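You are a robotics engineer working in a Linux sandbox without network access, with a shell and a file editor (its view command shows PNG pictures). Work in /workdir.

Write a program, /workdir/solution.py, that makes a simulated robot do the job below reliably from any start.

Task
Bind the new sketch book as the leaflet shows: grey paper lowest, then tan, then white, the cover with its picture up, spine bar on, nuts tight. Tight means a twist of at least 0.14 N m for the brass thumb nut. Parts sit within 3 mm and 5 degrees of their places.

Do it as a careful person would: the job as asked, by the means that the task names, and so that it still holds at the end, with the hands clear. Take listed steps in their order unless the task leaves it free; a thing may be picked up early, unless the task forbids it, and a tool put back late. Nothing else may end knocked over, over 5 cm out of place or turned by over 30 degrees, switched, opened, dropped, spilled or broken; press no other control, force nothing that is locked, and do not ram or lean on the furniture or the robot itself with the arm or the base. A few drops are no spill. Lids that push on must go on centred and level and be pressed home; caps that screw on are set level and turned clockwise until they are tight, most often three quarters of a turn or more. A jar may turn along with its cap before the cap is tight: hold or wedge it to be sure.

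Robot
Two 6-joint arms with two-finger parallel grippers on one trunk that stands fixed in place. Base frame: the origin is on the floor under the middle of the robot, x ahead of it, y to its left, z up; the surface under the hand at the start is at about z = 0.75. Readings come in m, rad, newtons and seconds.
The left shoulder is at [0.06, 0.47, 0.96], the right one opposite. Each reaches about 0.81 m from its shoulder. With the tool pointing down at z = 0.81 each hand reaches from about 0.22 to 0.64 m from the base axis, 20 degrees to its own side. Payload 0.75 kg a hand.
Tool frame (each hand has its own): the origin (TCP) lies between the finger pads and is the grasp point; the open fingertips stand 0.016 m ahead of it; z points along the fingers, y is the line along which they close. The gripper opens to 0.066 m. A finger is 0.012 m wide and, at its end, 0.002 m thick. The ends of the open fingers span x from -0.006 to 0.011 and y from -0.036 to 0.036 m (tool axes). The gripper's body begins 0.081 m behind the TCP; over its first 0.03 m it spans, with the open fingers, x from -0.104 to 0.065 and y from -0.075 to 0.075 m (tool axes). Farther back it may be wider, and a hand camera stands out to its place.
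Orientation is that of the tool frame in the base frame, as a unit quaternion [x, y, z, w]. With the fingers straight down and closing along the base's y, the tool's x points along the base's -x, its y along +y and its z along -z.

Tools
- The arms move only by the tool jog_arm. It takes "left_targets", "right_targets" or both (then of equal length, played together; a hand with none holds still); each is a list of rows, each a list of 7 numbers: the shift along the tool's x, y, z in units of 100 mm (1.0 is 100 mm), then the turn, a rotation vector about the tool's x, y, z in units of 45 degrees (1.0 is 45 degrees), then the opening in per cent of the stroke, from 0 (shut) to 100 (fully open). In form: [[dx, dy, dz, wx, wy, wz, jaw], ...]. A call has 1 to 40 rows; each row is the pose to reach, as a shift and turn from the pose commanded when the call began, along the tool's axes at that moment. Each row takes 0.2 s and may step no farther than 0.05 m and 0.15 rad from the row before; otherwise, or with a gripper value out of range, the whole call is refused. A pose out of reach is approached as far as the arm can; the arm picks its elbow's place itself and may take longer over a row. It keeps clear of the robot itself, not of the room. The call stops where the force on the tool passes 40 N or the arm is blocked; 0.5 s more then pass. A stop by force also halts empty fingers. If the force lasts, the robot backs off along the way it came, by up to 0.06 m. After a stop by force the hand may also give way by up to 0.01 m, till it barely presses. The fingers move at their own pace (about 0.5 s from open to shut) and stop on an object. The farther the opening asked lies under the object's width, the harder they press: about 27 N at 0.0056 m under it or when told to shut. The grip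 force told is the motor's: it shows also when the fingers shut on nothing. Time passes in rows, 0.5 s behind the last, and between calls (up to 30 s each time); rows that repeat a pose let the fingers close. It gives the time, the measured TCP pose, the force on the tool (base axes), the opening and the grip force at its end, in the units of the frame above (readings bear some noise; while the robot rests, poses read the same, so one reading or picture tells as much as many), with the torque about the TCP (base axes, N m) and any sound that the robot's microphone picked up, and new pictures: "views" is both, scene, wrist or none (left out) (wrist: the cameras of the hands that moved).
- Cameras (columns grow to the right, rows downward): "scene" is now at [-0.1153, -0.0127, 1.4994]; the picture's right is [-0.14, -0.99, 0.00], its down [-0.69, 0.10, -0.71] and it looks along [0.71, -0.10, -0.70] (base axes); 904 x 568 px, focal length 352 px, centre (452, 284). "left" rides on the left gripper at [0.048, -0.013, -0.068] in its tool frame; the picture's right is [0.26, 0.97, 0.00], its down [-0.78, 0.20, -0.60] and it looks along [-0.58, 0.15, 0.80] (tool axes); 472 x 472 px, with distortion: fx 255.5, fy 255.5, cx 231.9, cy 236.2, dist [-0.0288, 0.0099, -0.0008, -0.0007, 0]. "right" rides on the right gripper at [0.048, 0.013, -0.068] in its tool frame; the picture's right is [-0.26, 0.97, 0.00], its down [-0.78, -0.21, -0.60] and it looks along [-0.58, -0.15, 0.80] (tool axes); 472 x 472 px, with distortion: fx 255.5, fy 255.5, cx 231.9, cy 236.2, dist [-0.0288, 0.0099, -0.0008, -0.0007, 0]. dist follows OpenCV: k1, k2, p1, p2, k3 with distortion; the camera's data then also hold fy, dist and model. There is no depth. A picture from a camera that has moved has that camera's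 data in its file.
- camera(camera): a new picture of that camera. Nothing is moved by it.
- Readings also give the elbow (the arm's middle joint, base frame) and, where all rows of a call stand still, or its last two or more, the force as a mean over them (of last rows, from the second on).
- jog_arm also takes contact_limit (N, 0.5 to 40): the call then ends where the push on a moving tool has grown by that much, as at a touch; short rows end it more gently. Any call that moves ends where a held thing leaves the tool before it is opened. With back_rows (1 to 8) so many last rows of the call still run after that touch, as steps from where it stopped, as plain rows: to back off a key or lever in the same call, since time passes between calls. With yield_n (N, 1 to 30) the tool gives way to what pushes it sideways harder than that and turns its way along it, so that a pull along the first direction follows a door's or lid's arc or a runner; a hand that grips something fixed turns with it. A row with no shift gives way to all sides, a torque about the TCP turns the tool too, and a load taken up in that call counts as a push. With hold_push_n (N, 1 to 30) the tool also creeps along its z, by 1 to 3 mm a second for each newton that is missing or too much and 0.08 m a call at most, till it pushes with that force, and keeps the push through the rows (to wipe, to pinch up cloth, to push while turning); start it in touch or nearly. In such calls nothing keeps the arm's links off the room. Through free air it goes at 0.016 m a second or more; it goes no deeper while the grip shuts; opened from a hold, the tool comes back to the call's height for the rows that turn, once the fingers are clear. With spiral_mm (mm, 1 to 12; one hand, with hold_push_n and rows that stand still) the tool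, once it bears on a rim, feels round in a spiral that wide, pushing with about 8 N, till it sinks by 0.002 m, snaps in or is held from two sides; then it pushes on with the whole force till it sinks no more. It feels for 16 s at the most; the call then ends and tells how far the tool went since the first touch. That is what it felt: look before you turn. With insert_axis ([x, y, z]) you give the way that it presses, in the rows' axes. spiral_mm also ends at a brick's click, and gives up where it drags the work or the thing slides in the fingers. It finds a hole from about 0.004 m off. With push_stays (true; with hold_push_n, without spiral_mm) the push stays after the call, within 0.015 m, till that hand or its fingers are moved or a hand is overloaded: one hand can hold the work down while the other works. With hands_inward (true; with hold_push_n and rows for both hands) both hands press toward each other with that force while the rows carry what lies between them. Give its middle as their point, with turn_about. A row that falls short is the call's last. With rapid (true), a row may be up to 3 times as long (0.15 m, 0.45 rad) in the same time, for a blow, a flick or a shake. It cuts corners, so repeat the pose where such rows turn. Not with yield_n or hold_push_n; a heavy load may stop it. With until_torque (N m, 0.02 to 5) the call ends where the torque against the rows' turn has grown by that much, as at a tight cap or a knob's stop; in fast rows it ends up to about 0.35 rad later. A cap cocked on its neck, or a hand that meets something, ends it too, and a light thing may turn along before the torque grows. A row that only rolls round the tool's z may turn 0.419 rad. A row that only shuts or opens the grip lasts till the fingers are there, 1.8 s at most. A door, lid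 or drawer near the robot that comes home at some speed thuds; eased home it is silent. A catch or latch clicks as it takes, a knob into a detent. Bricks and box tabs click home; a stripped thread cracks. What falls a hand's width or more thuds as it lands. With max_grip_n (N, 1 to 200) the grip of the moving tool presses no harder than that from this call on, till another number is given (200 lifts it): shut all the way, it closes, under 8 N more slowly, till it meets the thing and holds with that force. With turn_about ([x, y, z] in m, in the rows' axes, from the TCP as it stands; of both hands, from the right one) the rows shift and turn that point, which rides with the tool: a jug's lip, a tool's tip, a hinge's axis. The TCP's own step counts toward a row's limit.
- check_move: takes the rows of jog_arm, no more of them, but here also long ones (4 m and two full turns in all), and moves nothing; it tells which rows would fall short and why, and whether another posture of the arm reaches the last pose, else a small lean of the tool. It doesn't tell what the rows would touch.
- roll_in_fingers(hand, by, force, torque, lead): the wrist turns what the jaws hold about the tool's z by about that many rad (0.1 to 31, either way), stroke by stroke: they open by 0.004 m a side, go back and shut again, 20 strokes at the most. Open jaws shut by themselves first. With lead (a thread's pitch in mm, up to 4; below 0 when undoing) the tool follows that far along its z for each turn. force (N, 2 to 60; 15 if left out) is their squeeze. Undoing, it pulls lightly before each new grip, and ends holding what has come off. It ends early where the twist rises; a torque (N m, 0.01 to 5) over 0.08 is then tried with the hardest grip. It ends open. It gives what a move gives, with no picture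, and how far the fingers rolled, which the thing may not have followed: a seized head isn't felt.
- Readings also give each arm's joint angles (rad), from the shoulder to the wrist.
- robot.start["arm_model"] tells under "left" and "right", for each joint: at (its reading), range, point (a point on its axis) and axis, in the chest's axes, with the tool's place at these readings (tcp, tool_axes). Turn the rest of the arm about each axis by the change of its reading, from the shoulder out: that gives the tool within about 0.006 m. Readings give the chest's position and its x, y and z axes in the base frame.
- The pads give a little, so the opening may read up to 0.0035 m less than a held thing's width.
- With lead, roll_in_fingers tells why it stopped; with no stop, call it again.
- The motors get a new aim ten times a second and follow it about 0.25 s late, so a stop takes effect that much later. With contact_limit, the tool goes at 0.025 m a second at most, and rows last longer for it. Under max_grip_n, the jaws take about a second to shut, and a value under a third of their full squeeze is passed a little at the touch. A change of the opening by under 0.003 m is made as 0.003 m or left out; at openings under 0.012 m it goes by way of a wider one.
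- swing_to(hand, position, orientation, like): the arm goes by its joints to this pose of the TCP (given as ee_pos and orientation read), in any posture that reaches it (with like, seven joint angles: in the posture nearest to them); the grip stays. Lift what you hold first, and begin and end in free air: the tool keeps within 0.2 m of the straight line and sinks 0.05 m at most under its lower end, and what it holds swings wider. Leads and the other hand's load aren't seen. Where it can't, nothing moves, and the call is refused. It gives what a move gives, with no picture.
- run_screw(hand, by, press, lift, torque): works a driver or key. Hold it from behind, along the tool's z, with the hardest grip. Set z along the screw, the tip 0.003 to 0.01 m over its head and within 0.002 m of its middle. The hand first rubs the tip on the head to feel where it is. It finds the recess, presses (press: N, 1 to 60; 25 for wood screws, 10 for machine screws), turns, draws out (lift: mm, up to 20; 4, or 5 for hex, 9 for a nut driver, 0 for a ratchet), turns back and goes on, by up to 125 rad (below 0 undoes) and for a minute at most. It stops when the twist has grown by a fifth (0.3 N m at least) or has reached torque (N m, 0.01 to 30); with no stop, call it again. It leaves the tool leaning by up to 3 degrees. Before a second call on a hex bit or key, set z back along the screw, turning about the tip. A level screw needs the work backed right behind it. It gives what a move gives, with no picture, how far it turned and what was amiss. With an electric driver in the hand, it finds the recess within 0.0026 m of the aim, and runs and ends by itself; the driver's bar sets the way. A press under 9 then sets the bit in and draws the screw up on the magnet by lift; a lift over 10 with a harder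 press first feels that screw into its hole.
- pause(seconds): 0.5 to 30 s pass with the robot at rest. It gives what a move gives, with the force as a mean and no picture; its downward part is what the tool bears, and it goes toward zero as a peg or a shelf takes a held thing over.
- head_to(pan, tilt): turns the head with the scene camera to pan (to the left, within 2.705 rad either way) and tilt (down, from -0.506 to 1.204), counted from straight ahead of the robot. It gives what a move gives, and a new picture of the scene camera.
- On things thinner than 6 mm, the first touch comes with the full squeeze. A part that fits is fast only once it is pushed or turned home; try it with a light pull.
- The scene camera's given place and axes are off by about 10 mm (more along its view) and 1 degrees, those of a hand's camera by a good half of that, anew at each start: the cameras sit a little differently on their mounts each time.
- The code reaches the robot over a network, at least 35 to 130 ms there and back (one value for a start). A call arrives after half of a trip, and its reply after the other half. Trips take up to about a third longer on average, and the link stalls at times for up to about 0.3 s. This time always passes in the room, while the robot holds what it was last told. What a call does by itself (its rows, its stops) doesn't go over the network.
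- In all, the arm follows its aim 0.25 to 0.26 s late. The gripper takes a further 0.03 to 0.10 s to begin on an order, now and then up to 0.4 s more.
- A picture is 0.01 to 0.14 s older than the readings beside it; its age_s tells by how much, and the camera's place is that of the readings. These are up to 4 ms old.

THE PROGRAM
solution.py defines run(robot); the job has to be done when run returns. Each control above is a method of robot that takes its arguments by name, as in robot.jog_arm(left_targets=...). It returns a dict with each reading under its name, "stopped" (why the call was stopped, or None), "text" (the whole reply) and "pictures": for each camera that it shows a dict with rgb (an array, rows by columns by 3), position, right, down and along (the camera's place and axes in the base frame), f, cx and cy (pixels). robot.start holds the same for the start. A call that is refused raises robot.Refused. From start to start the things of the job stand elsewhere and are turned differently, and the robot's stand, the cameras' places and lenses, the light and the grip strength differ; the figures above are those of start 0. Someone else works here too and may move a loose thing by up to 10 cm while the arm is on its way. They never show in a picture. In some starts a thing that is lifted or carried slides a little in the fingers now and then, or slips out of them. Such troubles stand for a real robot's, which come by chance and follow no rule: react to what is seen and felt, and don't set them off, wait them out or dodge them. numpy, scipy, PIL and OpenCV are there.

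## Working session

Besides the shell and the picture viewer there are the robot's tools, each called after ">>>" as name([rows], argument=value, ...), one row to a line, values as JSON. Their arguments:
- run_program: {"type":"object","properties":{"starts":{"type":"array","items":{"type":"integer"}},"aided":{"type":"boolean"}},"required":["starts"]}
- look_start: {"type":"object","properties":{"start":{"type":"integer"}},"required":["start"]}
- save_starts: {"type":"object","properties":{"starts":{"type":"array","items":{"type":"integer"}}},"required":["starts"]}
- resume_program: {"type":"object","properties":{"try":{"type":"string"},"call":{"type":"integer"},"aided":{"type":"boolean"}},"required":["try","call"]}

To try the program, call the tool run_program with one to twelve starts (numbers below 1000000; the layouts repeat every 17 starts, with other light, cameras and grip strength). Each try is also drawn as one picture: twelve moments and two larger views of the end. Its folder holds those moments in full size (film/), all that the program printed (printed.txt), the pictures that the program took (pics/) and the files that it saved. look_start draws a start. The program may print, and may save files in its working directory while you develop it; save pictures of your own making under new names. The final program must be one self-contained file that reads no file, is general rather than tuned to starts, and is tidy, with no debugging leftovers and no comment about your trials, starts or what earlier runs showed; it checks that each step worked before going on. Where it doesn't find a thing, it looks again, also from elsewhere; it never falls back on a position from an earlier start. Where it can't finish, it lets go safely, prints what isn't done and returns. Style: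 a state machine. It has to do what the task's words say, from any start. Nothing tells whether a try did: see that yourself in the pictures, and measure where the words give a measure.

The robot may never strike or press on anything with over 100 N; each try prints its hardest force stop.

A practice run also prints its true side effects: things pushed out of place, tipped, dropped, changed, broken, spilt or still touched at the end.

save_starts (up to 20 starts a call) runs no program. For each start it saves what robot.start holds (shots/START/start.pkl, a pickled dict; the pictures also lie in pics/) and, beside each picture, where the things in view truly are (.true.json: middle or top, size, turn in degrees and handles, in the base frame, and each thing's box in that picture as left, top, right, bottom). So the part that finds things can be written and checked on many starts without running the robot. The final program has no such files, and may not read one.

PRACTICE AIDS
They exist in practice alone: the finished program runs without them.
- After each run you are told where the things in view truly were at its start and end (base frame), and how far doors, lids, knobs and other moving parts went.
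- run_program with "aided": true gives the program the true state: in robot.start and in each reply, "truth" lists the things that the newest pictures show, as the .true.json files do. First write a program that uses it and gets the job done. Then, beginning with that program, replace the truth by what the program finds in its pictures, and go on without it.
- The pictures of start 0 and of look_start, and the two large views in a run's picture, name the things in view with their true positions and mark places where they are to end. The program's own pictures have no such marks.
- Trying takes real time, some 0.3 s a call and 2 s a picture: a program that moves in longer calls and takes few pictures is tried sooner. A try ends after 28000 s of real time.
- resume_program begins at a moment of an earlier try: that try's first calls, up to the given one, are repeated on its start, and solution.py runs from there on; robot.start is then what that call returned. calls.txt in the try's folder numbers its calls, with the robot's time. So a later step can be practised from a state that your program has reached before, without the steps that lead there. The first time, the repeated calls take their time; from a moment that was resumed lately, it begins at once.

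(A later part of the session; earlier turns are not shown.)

```bash
cd /workdir; ls; ls src dev runs; wc -l src/*; cat src/a_geo.py src/c_vision.py
```

```text
dev
pics
runs
shots
solution.py
src
start0
v
dev:
arm.py
base.py
crop.py
draw.py
e1.py
e2.py
e3.py
e4.py
e5.py
e6.py
embed.py
fing.pkl
fing.py
kin.py
lib.py
lint.py
mk.sh
mont.py
mv.py
pk.py
reg.py
res1.pkl
res2.pkl
res3.pkl
show.py
st.py
t0.py
t1.py
t2.py
t3.py
t4.py
t5.py
t6.py
t7.py
t8.py
vis0.py
x1.py
x2.py
z_debug.py

runs:
002_start14
003_start0
004_start0
004_start3
005_start10
005_start11
005_start3
006_start3
007_start3
008_start3
009_start3
010_start5
011_start0
011_start3
012_start0
012_start2
012_start3
012_start6
013_start2
013_start3
013_start6
014_start3
015_start3
016_start0
016_start14
016_start2
016_start4
016_start6
016_start9
reg

src:
a_geo.py
c_vision.py
d_model.py
e_hand.py
g_job.py
   81 src/a_geo.py
  274 src/c_vision.py
   96 src/d_model.py
  289 src/e_hand.py
  199 src/g_job.py
  939 total
import itertools
import math
from dataclasses import dataclass, field

import cv2
import numpy as np
from scipy.spatial import ConvexHull
from scipy.spatial.transform import Rotation

# ---------------------------------------------------------------- geometry
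# Poses are 4 x 4 matrices. A twist is [shift, rotation vector].

X, Y, Z = np.eye(3)
DEG = math.pi / 180
inv = np.linalg.inv
norm = np.linalg.norm


def pose(p=(0, 0, 0), R=np.eye(3)):
    T = np.eye(4)
    T[:3, :3], T[:3, 3] = R, p
    return T


def rot(v):
    return Rotation.from_rotvec(np.array(v, float)).as_matrix()


def rotvec(R):
    return Rotation.from_matrix(R[:3, :3]).as_rotvec()


def turned(axis, degrees):
    return pose(R=rot(np.asarray(axis) * degrees * DEG))


def shifted(x=0.0, y=0.0, z=0.0):
    return pose((x, y, z))


def from_twist(v):
    return pose(v[:3], rot(v[3:]))


def to_twist(T):
    return np.r_[T[:3, 3], rotvec(T)]


def apply(T, points):
    return np.asarray(points) @ T[:3, :3].T + T[:3, 3]


def unit(v):
    return v / (norm(v, axis=-1, keepdims=True) + 1e-12)


def upright(R):
    """The rotation nearest to a matrix."""
    U, _, V = np.linalg.svd(R)
    return U @ V


def heading(T):
    """Degrees by which a pose is turned about the vertical."""
    return math.atan2(T[1, 0], T[0, 0]) / DEG


def spread(shift, degrees):
    """Standard deviations of a twist, as the columns of a matrix."""
    sigma = np.r_[np.ones(3) * shift, np.ones(3) * degrees * DEG]
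    return np.diag(sigma)[:, sigma > 0]


def adjoint(T):
    """Carries a twist from the frame T into the frame that T is given in."""
    A = np.zeros((6, 6))
    A[:3, :3] = A[3:, 3:] = T[:3, :3]
    A[:3, 3:] = np.cross(T[:3, 3], T[:3, :3].T).T
    return A


# ------------------------------------------------------------------ vision
# Things are found by fitting the edges of their models to a picture.

OPPONENT = np.array([[1 / 3, 1 / 3, 1 / 3], [2.0, -2.0, 0], [0.6, 0.6, -1.2]], np.float32)
SHADING = np.array([45, 8, 8])      # how much of a step in these three may be due to light alone


@dataclass
class Solid:
    """A box, or a cylinder along its z, with round holes along its z."""
    place: np.ndarray
    size: tuple
    colour: tuple
    round: bool = False
    holes: tuple = ()

    def at(self, T):
        return Solid(T @ self.place, self.size, self.colour, self.round, self.holes)

    def hit(self, rays):
        """Depth at which rays from the origin meet the solid, and the face's normal."""
        R, half = self.place[:3, :3], np.array(self.size) / 2
        eye, d = -self.place[:3, 3] @ R, rays @ R + 1e-12
        a, b = (-half - eye) / d, (half - eye) / d
        enter, leave = np.minimum(a, b), np.maximum(a, b)
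        if self.round:
            dd, de = (d[:, :2] ** 2).sum(1), d[:, :2] @ eye[:2]
            square = de ** 2 - dd * (eye[:2] @ eye[:2] - half[0] ** 2)
            root = np.sqrt(np.abs(square)) * np.sign(square)
            enter[:, :2], leave[:, :2] = ((-de - root) / dd)[:, None], ((-de + root) / dd)[:, None]
        depth = enter.max(1)
        depth[(depth > leave.min(1)) | (depth < 0)] = np.inf
        return depth, R.T[enter.argmax(1)]

    def outline(self, eye, step=0.0007):
        """Points along the edges that an eye may see, their directions, and which are rims of holes."""
        half = np.array(self.size) / 2
        eye = apply(inv(self.place), eye)
        lines, rings = [], [(x, y, math.copysign(half[2], eye[2]), r, True) for x, y, r in self.holes]
        if self.round:
            rings += [(0, 0, z, half[0], False) for z in (-half[2], half[2])]
            wide = math.acos(min(1, half[0] / (norm(eye[:2]) + 1e-9)))
            for a in math.atan2(eye[1], eye[0]) + np.array([-wide, wide]):
                lines.append((half * [math.cos(a), math.sin(a), 0], 2))
        else:
            for k in range(3):
                for signs in ((1, 1), (1, -1), (-1, 1), (-1, -1)):
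                    middle = half * np.insert(signs, k, 0)
                    if ((eye - middle) * middle > 0).any():
                        lines.append((middle, k))
        points, ways, rims = [], [], []
        for middle, k in lines:
            s = np.arange(step - half[k], half[k], step)
            points.append(middle + s[:, None] * np.eye(3)[k])
            ways.append(np.tile(np.eye(3)[k] * step, (len(s), 1)))
            rims.append(np.zeros(len(s), bool))
        for x, y, z, r, rim in rings:
            a = np.arange(0, 2 * math.pi, step / r)
            points.append(np.c_[x + r * np.cos(a), y + r * np.sin(a), 0 * a + z])
            ways.append(np.c_[-np.sin(a), np.cos(a), 0 * a] * step)
            rims.append(np.full(len(a), rim))
        if not points:
            return np.zeros((0, 3)), np.zeros((0, 3)), np.zeros(0, bool)
        return apply(self.place, np.vstack(points)), np.vstack(ways) @ self.place[:3, :3].T, np.concatenate(rims)


def block(x, y, z, colour):
    """An upright box between pairs of limits."""
    limits = np.array([x, y, z], float)
    return Solid(pose(limits.mean(1)), tuple(np.abs(limits[:, 1] - limits[:, 0])), colour)


def placed(T, solids):
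    return [s.at(T) for s in solids]


def cast(solids, rays, up):
    """Depth, colour and light for rays from the origin. Side faces get less light."""
    depth, light = np.full(len(rays), np.inf), np.ones(len(rays))
    colour = np.full((len(rays), 3), np.nan)
    for solid in solids:
        d, normal = solid.hit(rays)
        near = d < depth
        depth[near], colour[near], light[near] = d[near], solid.colour, 0.8 + 0.2 * np.abs(normal[near] @ up)
    return depth, colour, light


class View:
    """A picture with its lens and the camera's pose. `mask` marks what the hand's own fingers hide."""

    def __init__(self, picture):
        self.rgb = np.asarray(picture["rgb"])
        self.focal = np.array([picture["f"], picture.get("fy", picture["f"])])
        self.centre = np.array([picture["cx"], picture["cy"]], float)
        self.dist = np.array(picture.get("dist", np.zeros(5)), float)
        self.pose = pose(picture["position"], upright(np.c_[picture["right"], picture["down"], picture["along"]]))
        self.mask = np.zeros(self.rgb.shape[:2], np.uint8)
        self._blurred = {}

    def project(self, points):
        z = np.maximum(points[..., 2], 1e-4)
        x, y = points[..., 0] / z, points[..., 1] / z
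        k1, k2, p1, p2, k3 = self.dist
        r = np.minimum(x * x + y * y, 3)
        g = 1 + r * (k1 + r * (k2 + r * k3))
        return np.stack([x * g + 2 * p1 * x * y + p2 * (r + 2 * x * x),
                         y * g + p1 * (r + 2 * y * y) + 2 * p2 * x * y], -1) * self.focal + self.centre

    def rays(self, pixels):
        pixels = np.asarray(pixels, float)
        rays = np.concatenate([(pixels - self.centre) / self.focal, np.ones(pixels.shape[:-1] + (1,))], -1)
        for _ in range(3):
            rays[..., :2] += (pixels - self.project(rays)) / self.focal
        return rays

    def shows(self, pixels, margin=4):
        limit = np.array(self.mask.shape[::-1]) - 1
        u = np.clip(np.rint(pixels), 0, limit).astype(int)
        return ((pixels > margin) & (pixels < limit - margin)).all(-1) & (self.mask[u[..., 1], u[..., 0]] == 0)

    def colours(self, pixels, blur=0.7):
        """Brightness and two colour differences at pixels."""
        if blur not in self._blurred:
            self._blurred[blur] = cv2.GaussianBlur(self.rgb.astype(np.float32) @ OPPONENT.T, (0, 0), blur)
        grid = pixels.reshape(len(pixels), -1, 2).astype(np.float32)
        values = cv2.remap(self._blurred[blur], grid, None, cv2.INTER_LINEAR, borderMode=cv2.BORDER_REPLICATE)
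        return values.reshape(pixels.shape[:-1] + (3,))


class Edges:
    """The edges that a model at T (in the camera's frame) should show among other solids."""

    def __init__(self, view, T, model, others, spacing, reach=1.5):
        self.view = view
        parts = [solid.outline(inv(T)[:3, 3]) for solid in model]
        points, ways, rims = (np.concatenate(column) for column in zip(*parts))
        owner = np.concatenate([np.full(len(part[0]), k) for k, part in enumerate(parts)])
        seen = apply(T, points)
        pixels = view.project(seen)
        along = view.project(apply(T, points + ways)) - pixels
        inside = view.shows(pixels) & (seen[:, 2] > 0.01)
        dense = np.where(rims | np.array([solid.round for solid in model])[owner], 2.5, 1.0)
        keep = np.flatnonzero(np.diff(np.floor(np.cumsum(norm(along, axis=1) * inside * dense) / spacing), prepend=0))
        seen, pixels, normals = seen[keep], pixels[keep], unit(along[keep]) @ [[0, 1], [-1, 0]]
        rays = np.vstack([seen / seen[:, 2:], view.rays(pixels + reach * normals), view.rays(pixels - reach * normals)])
        depth, colour, light = cast(placed(T, model) + list(others), rays, view.pose[2, :3])
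        colour, light = colour.reshape(3, -1, 3), light.reshape(3, -1, 1)
        contrast = (colour[1] * light[1] - colour[2] * light[2]) @ OPPONENT.T
        contrast = np.nan_to_num(contrast - np.clip(contrast, -SHADING, SHADING)) * ~rims[keep, None]
        good = (depth[:len(keep)] > seen[:, 2] - 0.0005) & ((colour[1] != colour[2]).any(1) | rims[keep])
        self.points, self.normals, self.contrast = points[keep][good], normals[good], contrast[good]
        self.owner, self.rims = owner[keep][good], rims[keep][good]
        self.sure = norm(self.contrast, axis=1)
        self.weight = np.where(self.rims, 1.0, np.clip(self.sure / 40, 0.35, 1))

    def response(self, steps):
        """How far steps in colour across the edges go the way that is expected, if one is."""
        shape = (-1,) + (1,) * (steps.ndim - 2)
        signed, any_way = (steps * unit(self.contrast).reshape(shape + (3,))).sum(-1), 0.7 * norm(steps, axis=-1)
        return np.where(self.sure.reshape(shape) > 12, np.maximum(signed, np.minimum(2 * signed, any_way)), any_way)

    def score(self, T, twists, reach):
        """How well the picture agrees with the model moved by each of many twists."""
        R = T[:3, :3] @ Rotation.from_rotvec(twists[:, 3:]).as_matrix()
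        seen = np.einsum("hij,nj->nhi", R, self.points, optimize=True) + apply(T, twists[:, :3])
        pixels = self.view.project(seen.astype(np.float32))
        side = reach * self.normals[:, None]
        steps = self.view.colours(pixels + side, reach / 2) - self.view.colours(pixels - side, reach / 2)
        agreement = np.clip(self.response(steps) / (20 + 0.5 * self.sure[:, None]), -0.5, 1)
        return self.weight @ (agreement * self.view.shows(pixels, 0)) / self.weight.sum()

    def measure(self, T, reach):
        """Where the picture has each edge, within `reach` pixels across it, and how strongly."""
        pixels = self.view.project(apply(T, self.points))
        offsets = np.arange(-reach - 1, reach + 1.01, 0.5)
        across = pixels[:, None] + offsets[:, None] * self.normals[:, None]
        along = (self.normals @ [[0, 1], [-1, 0]])[:, None] * np.where(self.rims, 0.3, 1.2)[:, None, None]
        profile = sum(self.view.colours(across + k * along) for k in (-1, 0, 1)) / 3
        slope = self.response(profile[:, 2:] - profile[:, :-2])
        a, b, c, offsets = slope[:, :-2], slope[:, 1:-1], slope[:, 2:], offsets[2:-2]
        merit = np.maximum(b, 0) * (b > a) * (b >= c) * np.exp(-0.5 * (offsets / reach) ** 2)
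        best = np.arange(len(pixels)), merit.argmax(1)
        offset = offsets[best[1]] + 0.25 * (a - c)[best] / np.minimum((a - 2 * b + c)[best], -1e-6)
        return pixels + offset[:, None] * self.normals, b[best] * (merit[best] > 0)

    def misfit(self, T, found):
        return ((self.view.project(apply(T, self.points)) - found) * self.normals).sum(1)

    def slopes(self, T):
        """Change of each edge's place across itself for a twist in the model's frame."""
        seen = apply(T, self.points)
        base = self.view.project(seen)
        g = np.stack([((self.view.project(seen + 1e-6 * axis) - base) * self.normals).sum(1) / 1e-6
                      for axis in T[:3, :3].T], 1)
        return np.c_[g, np.cross(self.points, g)]


@dataclass
class Fit:
    place: np.ndarray          # of the model, in the camera's frame
    share: float = 0.0         # of the expected edges that were found
    count: int = 0
    cost: float = 0.0          # squared distance from the guess, in standard deviations
    information: np.ndarray = field(default_factory=lambda: np.zeros((6, 6)))

    @property
    def merit(self):
        return self.share * min(1.0, self.count / 25) - 0.003 * self.cost


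def refine(view, model, others, guess, sigma, z, reaches, spacing):
    """Draws the model's edges onto those of the picture. Its pose is guess @ twist(sigma @ z)."""
    fit = Fit(guess)
    for step, reach in enumerate(reaches):
        T = guess @ from_twist(sigma @ z)
        if step % 2 == 0:
            edges = Edges(view, T, model, others, spacing)
            if len(edges.points) < 8:
                return fit, z
        found, strength = edges.measure(T, reach)
        trust = np.clip((strength - 2) / 8, 0, 1)
        for _ in range(3):
            back = np.eye(6)
            back[:3, :3] = rot(sigma[3:] @ z).T
            misfit, slopes = edges.misfit(T, found), edges.slopes(T)
            weight = trust / (1 + (misfit / (0.4 * reach)) ** 2) ** 2
            J = slopes @ back @ sigma
            z = z - np.linalg.solve(J.T @ (J * weight[:, None]) + np.eye(len(z)), J.T @ (weight * misfit) + z)
            T = guess @ from_twist(sigma @ z)
        good = trust * (np.abs(edges.misfit(T, found)) < 0.9)
        fit = Fit(T, np.average(good, weights=edges.weight), int(good.sum()), z @ z, slopes.T @ (slopes * weight[:, None]))
    return fit, z


def distinct(z, count, apart):
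    """The first few of ranked hypotheses that differ from each other."""
    chosen = []
    while len(z) and len(chosen) < count:
        chosen.append(z[0])
        z = z[norm((z - z[0]) @ apart.T, axis=1) > 1]
    return np.array(chosen)


def locate(view, model, others, guess, sigma, samples=1500, spacing=5):
    """Finds a model near a guess of its pose in the camera's frame; sigma spans the doubt about it."""
    rng = np.random.default_rng(0)
    best = np.zeros((1, sigma.shape[1]))
    starts = list(best)
    if samples:
        z = 1.2 * rng.normal(size=(samples, sigma.shape[1]))
        for reach, scatter in ((6, 0.3), (4, 0.15), (3, 0.08), (2, 0.0)):
            T = guess @ from_twist(sigma @ best[0] * (reach < 4))
            edges = Edges(view, T, model, others, 3 * spacing, min(reach, 3))
            if len(edges.points) < 5:
                break
            score = edges.score(guess, z @ sigma.T, reach) - 0.003 * (z * z).sum(1)
            pixels = np.linalg.qr(edges.slopes(T) @ sigma / math.sqrt(len(edges.points)), mode="r")
            best = distinct(z[np.argsort(-score)], max(10, samples // 200) if scatter else 4, pixels / max(reach, 3))
            z = np.vstack([best, best[rng.integers(len(best), size=samples // 2)]
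                           + scatter * rng.normal(size=(samples // 2, sigma.shape[1]))])
        starts += list(best[:4])
    trials = [refine(view, model, others, guess, sigma, z, (5, 4, 3, 2), 2 * spacing) for z in starts]
    z = max(trials, key=lambda trial: trial[0].merit)[1]
    return refine(view, model, others, guess, sigma, z, (3, 2, 2, 2), spacing)[0]


def find(view, model, scenery, guess, sigma, samples=600, spacing=5):
    """As locate, with all poses in the frame that the camera's pose is given in."""
    back = inv(view.pose)
    fit = locate(view, model, placed(back, scenery), back @ guess, sigma, samples, spacing)
    fit.place = view.pose @ fit.place
    return fit
```

```bash
cd /workdir; cat src/d_model.py src/e_hand.py
```

```text
# ------------------------------------------------------------------ the kit
# The board's frame: origin on the board's top under the middle of the jig,
# x away from the robot, y towards the posts, z up.

WOOD, BEECH, WALNUT = (165, 148, 112), (160, 122, 88), (120, 82, 65)
DARK, BRASS, RUBBER = (50, 50, 56), (150, 115, 30), (45, 45, 45)

TABLE_Z, BACK_Z, WALL_Z, TIP_Z = -0.012, 0.027, 0.0315, 0.060
POST_X, POST_Y, POST_R, HOLE_R = (-0.047, 0.0, 0.047), 0.081, 0.0024, 0.0033
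RACK_X, RACK_Z, SLOTS_Y = -0.010, 0.005, (-0.205, -0.250, -0.2935, -0.340)

BOARD = [
    block((-0.170, 0.350), (-0.385, 0.315), (TABLE_Z, 0), WOOD),
    block((-0.0762, 0.0762), (-0.0494, 0.1033), (0, 0.024), BEECH),
    block((-0.0763, 0.0763), (0.0955, 0.1037), (0.024, WALL_Z), BEECH),
    *(block((s * 0.0685, s * 0.0763), (-0.048, 0.1037), (0.024, WALL_Z), BEECH) for s in (-1, 1)),
    *(block((x - 0.005, x + 0.005), (0.150, 0.200), (0, 0.010), BEECH) for x in (-0.034, 0.014)),
]
SURROUNDINGS = [
    block((-0.20, 0.60), (-1.2, 0.6), (-0.04, TABLE_Z), (155, 162, 165)),
    Solid(shifted(0.155, -0.035) @ turned(Y, 23.5) @ shifted(0.001, 0, 0.145), (0.002, 0.42, 0.29), (195, 195, 198)),
    *(block((x - 0.0067, x + 0.0067), (-0.3535, -0.1915), (0, 0.031), WALNUT) for x in (-0.0335, 0.0135)),
    # the jig's inner faces lie in shadow
    block((-0.0684, 0.0684), (0.0952, 0.0954), (0.024, WALL_Z), DARK),
    *(block((s * 0.0682, s * 0.0684), (-0.048, 0.0954), (0.024, WALL_Z), DARK) for s in (-1, 1)),
    block((-0.0684, 0.0684), (-0.048, 0.0954), (0.024, 0.0242), DARK),
]
BACK_COVER = block((-0.0675, 0.0675), (-0.095, 0.095), (0.024, BACK_Z), DARK)


def posts(low, high):
    return [Solid(shifted(x, POST_Y, (low + high) / 2), (2 * POST_R, 2 * POST_R, high - low), BRASS, True)
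            for x in POST_X]


@dataclass
class Part:
    """A flat part with three holes. Its frame: origin under the middle hole, z up, x along the holes."""
    name: str
    size: tuple
    colour: tuple
    hole_y: float              # of the holes, from the part's middle

    @property
    def solid(self):
        holes = tuple((x, self.hole_y, HOLE_R) for x in POST_X)
        return Solid(shifted(0, -self.hole_y, self.size[2] / 2), self.size, self.colour, holes=holes)

    def in_rack(self, slot_y):
        above_foot = self.size[1] / 2 - self.hole_y
        return shifted(RACK_X, slot_y - self.size[2] / 2, RACK_Z + above_foot) @ turned(X, -90)


GREY = Part("grey paper", (0.131, 0.186, 0.005), (130, 132, 140), 0.079)
TAN = Part("tan paper", (0.131, 0.186, 0.005), (170, 138, 88), 0.079)
WHITE = Part("white paper", (0.131, 0.186, 0.005), (195, 195, 193), 0.079)
COVER = Part("front cover", (0.135, 0.190, 0.003), DARK, 0.081)
BAR = Part("spine bar", (0.135, 0.024, 0.008), WALNUT, 0.0)
PLATES = (GREY, TAN, WHITE, COVER)
PARTS = (*PLATES, BAR)


class Finger:
    """One finger in the tool's frame, as a convex solid with three edges that show well."""
    CORNERS = np.array([[0.0092, 0, 0.016], [-0.0006, 0, 0.016], [-0.0189, 0.0049, -0.035],
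                        [0.0092, 0.002, 0.016], [0.0149, 0.0139, -0.012], [0.0200, 0.0246, -0.037],
                        [0.0200, 0.0051, -0.037], [-0.0189, 0.0246, -0.035]])
    round, colour = False, RUBBER

    def __init__(self, corners):
        self.corners = corners

    @classmethod
    def pair(cls, width):
        return [cls((cls.CORNERS + [0, width / 2, 0]) * [1, side, 1]) for side in (-1, 1)]

    def at(self, T):
        return Finger(apply(T, self.corners))

    def hit(self, rays):
        planes = ConvexHull(self.corners).equations
        towards = rays @ planes[:, :3].T + 1e-12
        reach = -planes[:, 3] / towards
        depth = np.where(towards < 0, reach, 0).max(1)
        depth[depth > np.where(towards > 0, reach, np.inf).min(1)] = np.inf
        return depth, np.zeros_like(rays)

    def outline(self, eye, step=0.0005):
        points, ways = [], []
        for a, b in self.corners[[[0, 1], [1, 2], [3, 4]]]:
            s = np.arange(2 * step, norm(b - a) - 2 * step, step)
            points.append(a + s[:, None] * unit(b - a))
            ways.append(np.tile(unit(b - a) * step, (len(s), 1)))
        return np.vstack(points), np.vstack(ways), np.zeros(sum(map(len, points)), bool)


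# ------------------------------------------------------------------ the arms

UPPER_ARM, FOREARM, WRIST = np.array([0.05955, 0, 0.3]), 0.3, 0.1998
LOW = np.array([-3.0, -1.78, 0.06, -3.0, -1.80, -3.0])
HIGH = np.array([3.0, 1.20, 3.05, 3.0, 2.15, 3.0])
ADAPTATION = np.array([0.3, 0.5, 0.5, 0.2, 0.2, 0.2])
REACH = 0.588      # from the shoulder to the wrist, short of the stretched arm
STROKE = 0.066
DOWN = turned(Y, 180)


class Trouble(Exception):
    """A step didn't work."""


def forward(q):
    """The tool's pose from the shoulder."""
    upper = rot(Z * q[0]) @ rot(Y * q[1])
    fore = upper @ rot(Y * q[2])
    R = fore @ rot(Z * q[3]) @ rot(Y * q[4]) @ rot(Z * q[5])
    return pose(upper @ UPPER_ARM + fore[:, 2] * FOREARM + R[:, 2] * WRIST, R)


def backward(T, near):
    """The joint angles for a pose from the shoulder, elbow up, or None."""
    w = T[:3, 3] - T[:3, 2] * WRIST
    upper, kink = norm(UPPER_ARM), math.atan2(UPPER_ARM[0], UPPER_ARM[2])
    cosine = (w @ w - upper ** 2 - FOREARM ** 2) / (2 * upper * FOREARM)
    if abs(cosine) > 0.995:
        return None
    bend = math.acos(cosine)
    waist = math.atan2(w[1], w[0])
    lift = (math.atan2(norm(w[:2]), w[2]) - kink
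            - math.atan2(FOREARM * math.sin(bend), upper + FOREARM * cosine))
    M = (rot(Z * waist) @ rot(Y * (lift + bend + kink))).T @ T[:3, :3]
    both = [np.array([waist, lift, bend + kink, math.atan2(s * M[1, 2], s * M[0, 2]),
                      s * math.acos(np.clip(M[2, 2], -1, 1)), math.atan2(s * M[2, 1], -s * M[2, 0])])
            for s in (1, -1)]
    return min(both, key=lambda q: np.abs(q - near).sum())


def loads(q):
    """Lever arms of the arm's weight at the shoulder, the elbow and the wrist."""
    wrist = forward(q)[:2, 2] @ [math.cos(q[0]), math.sin(q[0])]
    elbow = 0.3 * math.sin(q[1] + q[2]) + 0.06 * wrist
    return np.array([0.474 * math.sin(q[1] + 0.196) + elbow, elbow, wrist])


def dead_band(q):
    """By how much a resting joint's command exceeds its reading: the middle and half the width."""
    shoulder, elbow, _ = loads(q)
    return (np.array([0, -0.037 * shoulder - 0.003, -0.017 * elbow, 0, 0, 0]),
            np.array([0.0025, 0.005 + 0.024 * abs(shoulder), 0.003 + 0.008 * abs(elbow), 0.002, 0.003, 0.003]))


def between(A, B, step, turn):
    """Poses along the straight way from A to B, without A."""
    twist = to_twist(inv(A) @ B)
    n = max(1, math.ceil(max(norm(twist[:3]) / step, norm(twist[3:]) / turn)))
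    return [A @ from_twist(twist * k / n) for k in range(1, n + 1)]


class Link:
    """The robot with its newest readings."""

    def __init__(self, robot):
        self.robot, self.now = robot, dict(robot.start)

    def call(self, name, **arguments):
        try:
            reply = getattr(self.robot, name)(**arguments)
        except self.robot.Refused as refusal:
            raise Trouble(f"{name} was refused: {refusal}")
        self.now.update(reply)
        return reply

    def view(self, camera):
        return View(self.call("camera", camera=camera)["pictures"][camera])


class Hand:
    """One arm. It is moved in the board's frame and learns its own errors from its camera.

    The errors are a Kalman filter's state: the joints' offsets, their sag, the
    board's place and the camera's seat.
    """
    JOINTS, SAG, BOARD, SEAT = slice(0, 6), slice(6, 9), slice(9, 15), slice(15, 21)

    def __init__(self, link, side):
        self.link, self.side = link, side
        s = 1 if side == "left" else -1
        self.signs = np.array([-s, 1, 1, -s, 1, -s])
        self.shoulder = shifted(0.06, 0.47 * s, 0.96)
        along, right = np.array([-0.5764, 0.153 * s, 0.8027]), np.array([0.2562 * s, 0.9666, 0])
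        self.seat = pose((0.0476, -0.0127 * s, -0.068), upright(np.c_[right, np.cross(along, right), along]))
        self.board = np.eye(4)
        self.errors = np.zeros(21)
        self.doubt = np.diag(np.r_[np.array([0.5, 0.7, 0.7, 1.2, 1.2, 3.5, 0.5, 0.5, 0.3]) * DEG,
                                   0.015, 0.015, 0.003, np.array([0.15, 0.15, 1.2]) * DEG,
                                   0.004, 0.004, 0.006, np.full(3, 0.35 * DEG)] ** 2)
        self.forget_command()
        self.jaw = min(100.0, self.width / STROKE * 100)

    # ---- where it is

    @property
    def angles(self):
        return np.array(self.link.now[self.side + "_joint angles"])[[0, 1, 3, 4, 5, 6]] * self.signs

    @property
    def width(self):
        return self.link.now[self.side + "_grip_width"]

    def bent(self, q, errors):
        return errors[self.JOINTS] + np.insert(errors[self.SAG] * loads(q), [0, 2, 3], 0)

    def root(self, errors):
        return inv(self.board @ from_twist(errors[self.BOARD])) @ self.shoulder

    def tool_at(self, q, errors):
        return self.root(errors) @ forward(q + self.bent(q, errors))

    @property
    def tool(self):
        return self.tool_at(self.angles, self.errors)

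    @property
    def mount(self):
        return self.seat @ from_twist(self.errors[self.SEAT])

    @property
    def camera(self):
        return self.tool @ self.mount

    def solve(self, T, near):
        """The readings at which the tool truly has the pose T, or None."""
        q = backward(inv(self.root(self.errors)) @ T, near)
        if q is None:
            return None
        q = q - self.bent(q, self.errors)
        return q if (q > LOW).all() and (q < HIGH).all() else None

    def stretch(self, T):
        """How far the wrist is from the shoulder with the tool at T."""
        return norm(T[:3, 3] - T[:3, 2] * WRIST - self.root(self.errors)[:3, 3])

    def within_reach(self, T):
        """The pose T, leaning back towards the shoulder as far as the arm needs."""
        axis = unit(np.cross(T[:3, 3] - self.root(self.errors)[:3, 3], Z))
        leaning = (pose(T[:3, 3], rot(axis * degrees * DEG) @ T[:3, :3]) for degrees in range(45))
        return next((U for U in leaning if self.stretch(U) < REACH), T)

    # ---- what it sees

    def look(self):
        view = self.link.view(self.side)
        view.pose = self.camera
        for finger in placed(inv(self.mount), Finger.pair(self.width)):
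            corners = finger.corners[:, :2] / np.maximum(finger.corners[:, 2:], 0.004) * view.focal + view.centre
            tip = corners[:2].mean(0)
            outline = np.vstack([corners, tip + 4 * (corners[[2, 5]] - tip)])
            cv2.fillConvexPoly(view.mask, cv2.convexHull(outline.astype(np.int32)), 1)
        view.mask = cv2.dilate(view.mask, np.ones((9, 9), np.uint8))
        return view

    def _slopes(self, predict):
        T = predict(self.errors)
        return T, np.array([to_twist(inv(T) @ predict(self.errors + 1e-5 * e)) / 1e-5 for e in np.eye(21)]).T

    def _learn(self, view, model, others, predict, samples, least):
        """Locates a model whose pose in the camera's frame depends on the errors, and updates these."""
        guess, J = self._slopes(predict)
        noise = spread(0.0003, 0.05) ** 2
        fit = locate(view, model, others, guess, np.linalg.cholesky(2 * J @ self.doubt @ J.T + 5 * noise), samples)
        if fit.share < least or fit.count < 40:
            return None
        before, information = self.errors.copy(), fit.information @ inv(np.eye(6) + noise @ fit.information)
        for _ in range(2):
            T, J = self._slopes(predict)
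            doubt = inv(inv(self.doubt) + J.T @ information @ J)
            miss = to_twist(inv(T) @ fit.place) + J @ (self.errors - before)
            self.errors = before + doubt @ J.T @ information @ miss
        self.doubt = doubt
        return fit

    def learn_seat(self, view, scenery):
        """Finds the camera's seat from the fingers' edges."""
        mask, view.mask = view.mask, np.zeros_like(view.mask)
        fit = self._learn(view, Finger.pair(self.width), placed(inv(view.pose), scenery),
                          lambda errors: inv(self.seat @ from_twist(errors[self.SEAT])), 3000, 0.6)
        view.mask = mask
        return fit is not None

    def learn_place(self, view, model, scenery, samples=600):
        """Finds the hand's true pose from a picture of things whose place on the board is known."""
        q, camera = self.angles, view.pose
        fit = self._learn(view, placed(inv(camera), model), placed(inv(camera), scenery), lambda errors: inv(
            self.tool_at(q, errors) @ self.seat @ from_twist(errors[self.SEAT])) @ camera, samples, 0.4)
        if fit:
            view.pose = camera @ inv(fit.place)
        return fit is not None

    # ---- how it moves

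    def play(self, commands, **options):
        """Sends joint commands as rows. Returns why the move was stopped, or None."""
        path = [self.command]
        for q in commands:
            for n in itertools.count(1):
                leg = np.linspace(path[-1], q, n + 1)
                steps = np.array([to_twist(inv(forward(a)) @ forward(b)) for a, b in zip(leg, leg[1:])])
                if max(norm(steps[:, :3], axis=1).max() / 0.045, norm(steps[:, 3:], axis=1).max() / 0.135,
                       np.abs(leg[1] - leg[0]).max() / 0.2) <= 1:
                    break
            path += list(leg[1:])
        for first in range(1, len(path), 40):
            chunk, back = path[first:first + 40], inv(forward(self.command))
            rows = [[*map(float, to_twist(back @ forward(q)) * np.repeat([10, 4 / math.pi], 3)), float(self.jaw)]
                    for q in chunk]
            stopped = self.link.call("jog_arm", **{self.side + "_targets": rows}, **options)["stopped"]
            self.doubt[self.JOINTS, self.JOINTS] += np.diag(np.minimum(np.abs(chunk[-1] - self.command), 0.1) * 0.02) ** 2
            self.command = chunk[-1]
            if stopped:
                self.forget_command()
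                return stopped
        return None

    def forget_command(self):
        """Reckons the robot's command anew from the readings, after the robot has changed it by itself."""
        self.command = self.angles + dead_band(self.angles)[0]
        self.long_moves = 0
        self.slack = np.zeros((2, 6))      # what each joint needs beyond its dead band, going down and going up

    def drive(self, path, **options):
        """Goes through joint angles, with each command set beyond the joint's friction."""
        travel = np.ptp([self.angles, *path], axis=0)
        self.slack *= np.exp(-travel / 0.3)
        commands, last, lead, way = [], self.angles, self.command - self.angles, np.zeros(6, int)
        for q in path:
            moves = np.abs(q - last) > 0.0014
            way = np.where(moves, np.sign(q - last), way).astype(int)
            middle, half = dead_band(q)
            lead = np.where(way == 0, lead, middle + way * half + np.where(way > 0, *self.slack[::-1]))
            last = np.where(moves, q, last)
            commands.append(last + lead)
        stopped = self.play(commands, **options)
        if stopped:
            return stopped
        short = (last - self.angles) * (way != 0)
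        if np.abs(short).max() > 0.1:
            self.forget_command()
        elif travel.max() > 0.15:
            self.long_moves += 1
            drift = short * max(0.15, 1 / (self.long_moves + 0.3))
            self.command, short = self.command - drift, short - drift
        self.slack = np.clip(self.slack + short * np.where([way < 0, way > 0], ADAPTATION, 0.2), -0.015, 0.015)
        return None

    def plan(self, poses, step):
        path, here = [self.angles], self.tool
        for goal in poses:
            for T in between(here, goal, step, step * 3.3):
                path.append(self.solve(T, path[-1]))
                if path[-1] is None:
                    raise Trouble(f"the {self.side} hand can't reach {np.round(T[:3, 3], 3)}")
            here = goal
        return path[1:]

    def move(self, *poses, step=0.035, opening=None, **options):
        """Moves the tool along straight lines through poses."""
        if opening is not None:
            self.jaw = min(100.0, opening / STROKE * 100)
        stopped = self.drive(self.plan(poses, step), **options)
        if stopped:
            raise Trouble(f"the {self.side} arm was stopped: {stopped}")

    def settle(self, T, within=0.001, tries=3):
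        """Corrects the pose until the tool is at T."""
        for _ in range(tries):
            miss = to_twist(inv(self.tool) @ T)
            if norm(miss[:3]) < within and norm(miss[3:]) < 8 * within:
                return
            self.move(T, step=0.01)

    def grip(self, opening, rows=3, **options):
        self.jaw = min(100.0, opening / STROKE * 100)
        self.play([self.command] * rows, **options)
```

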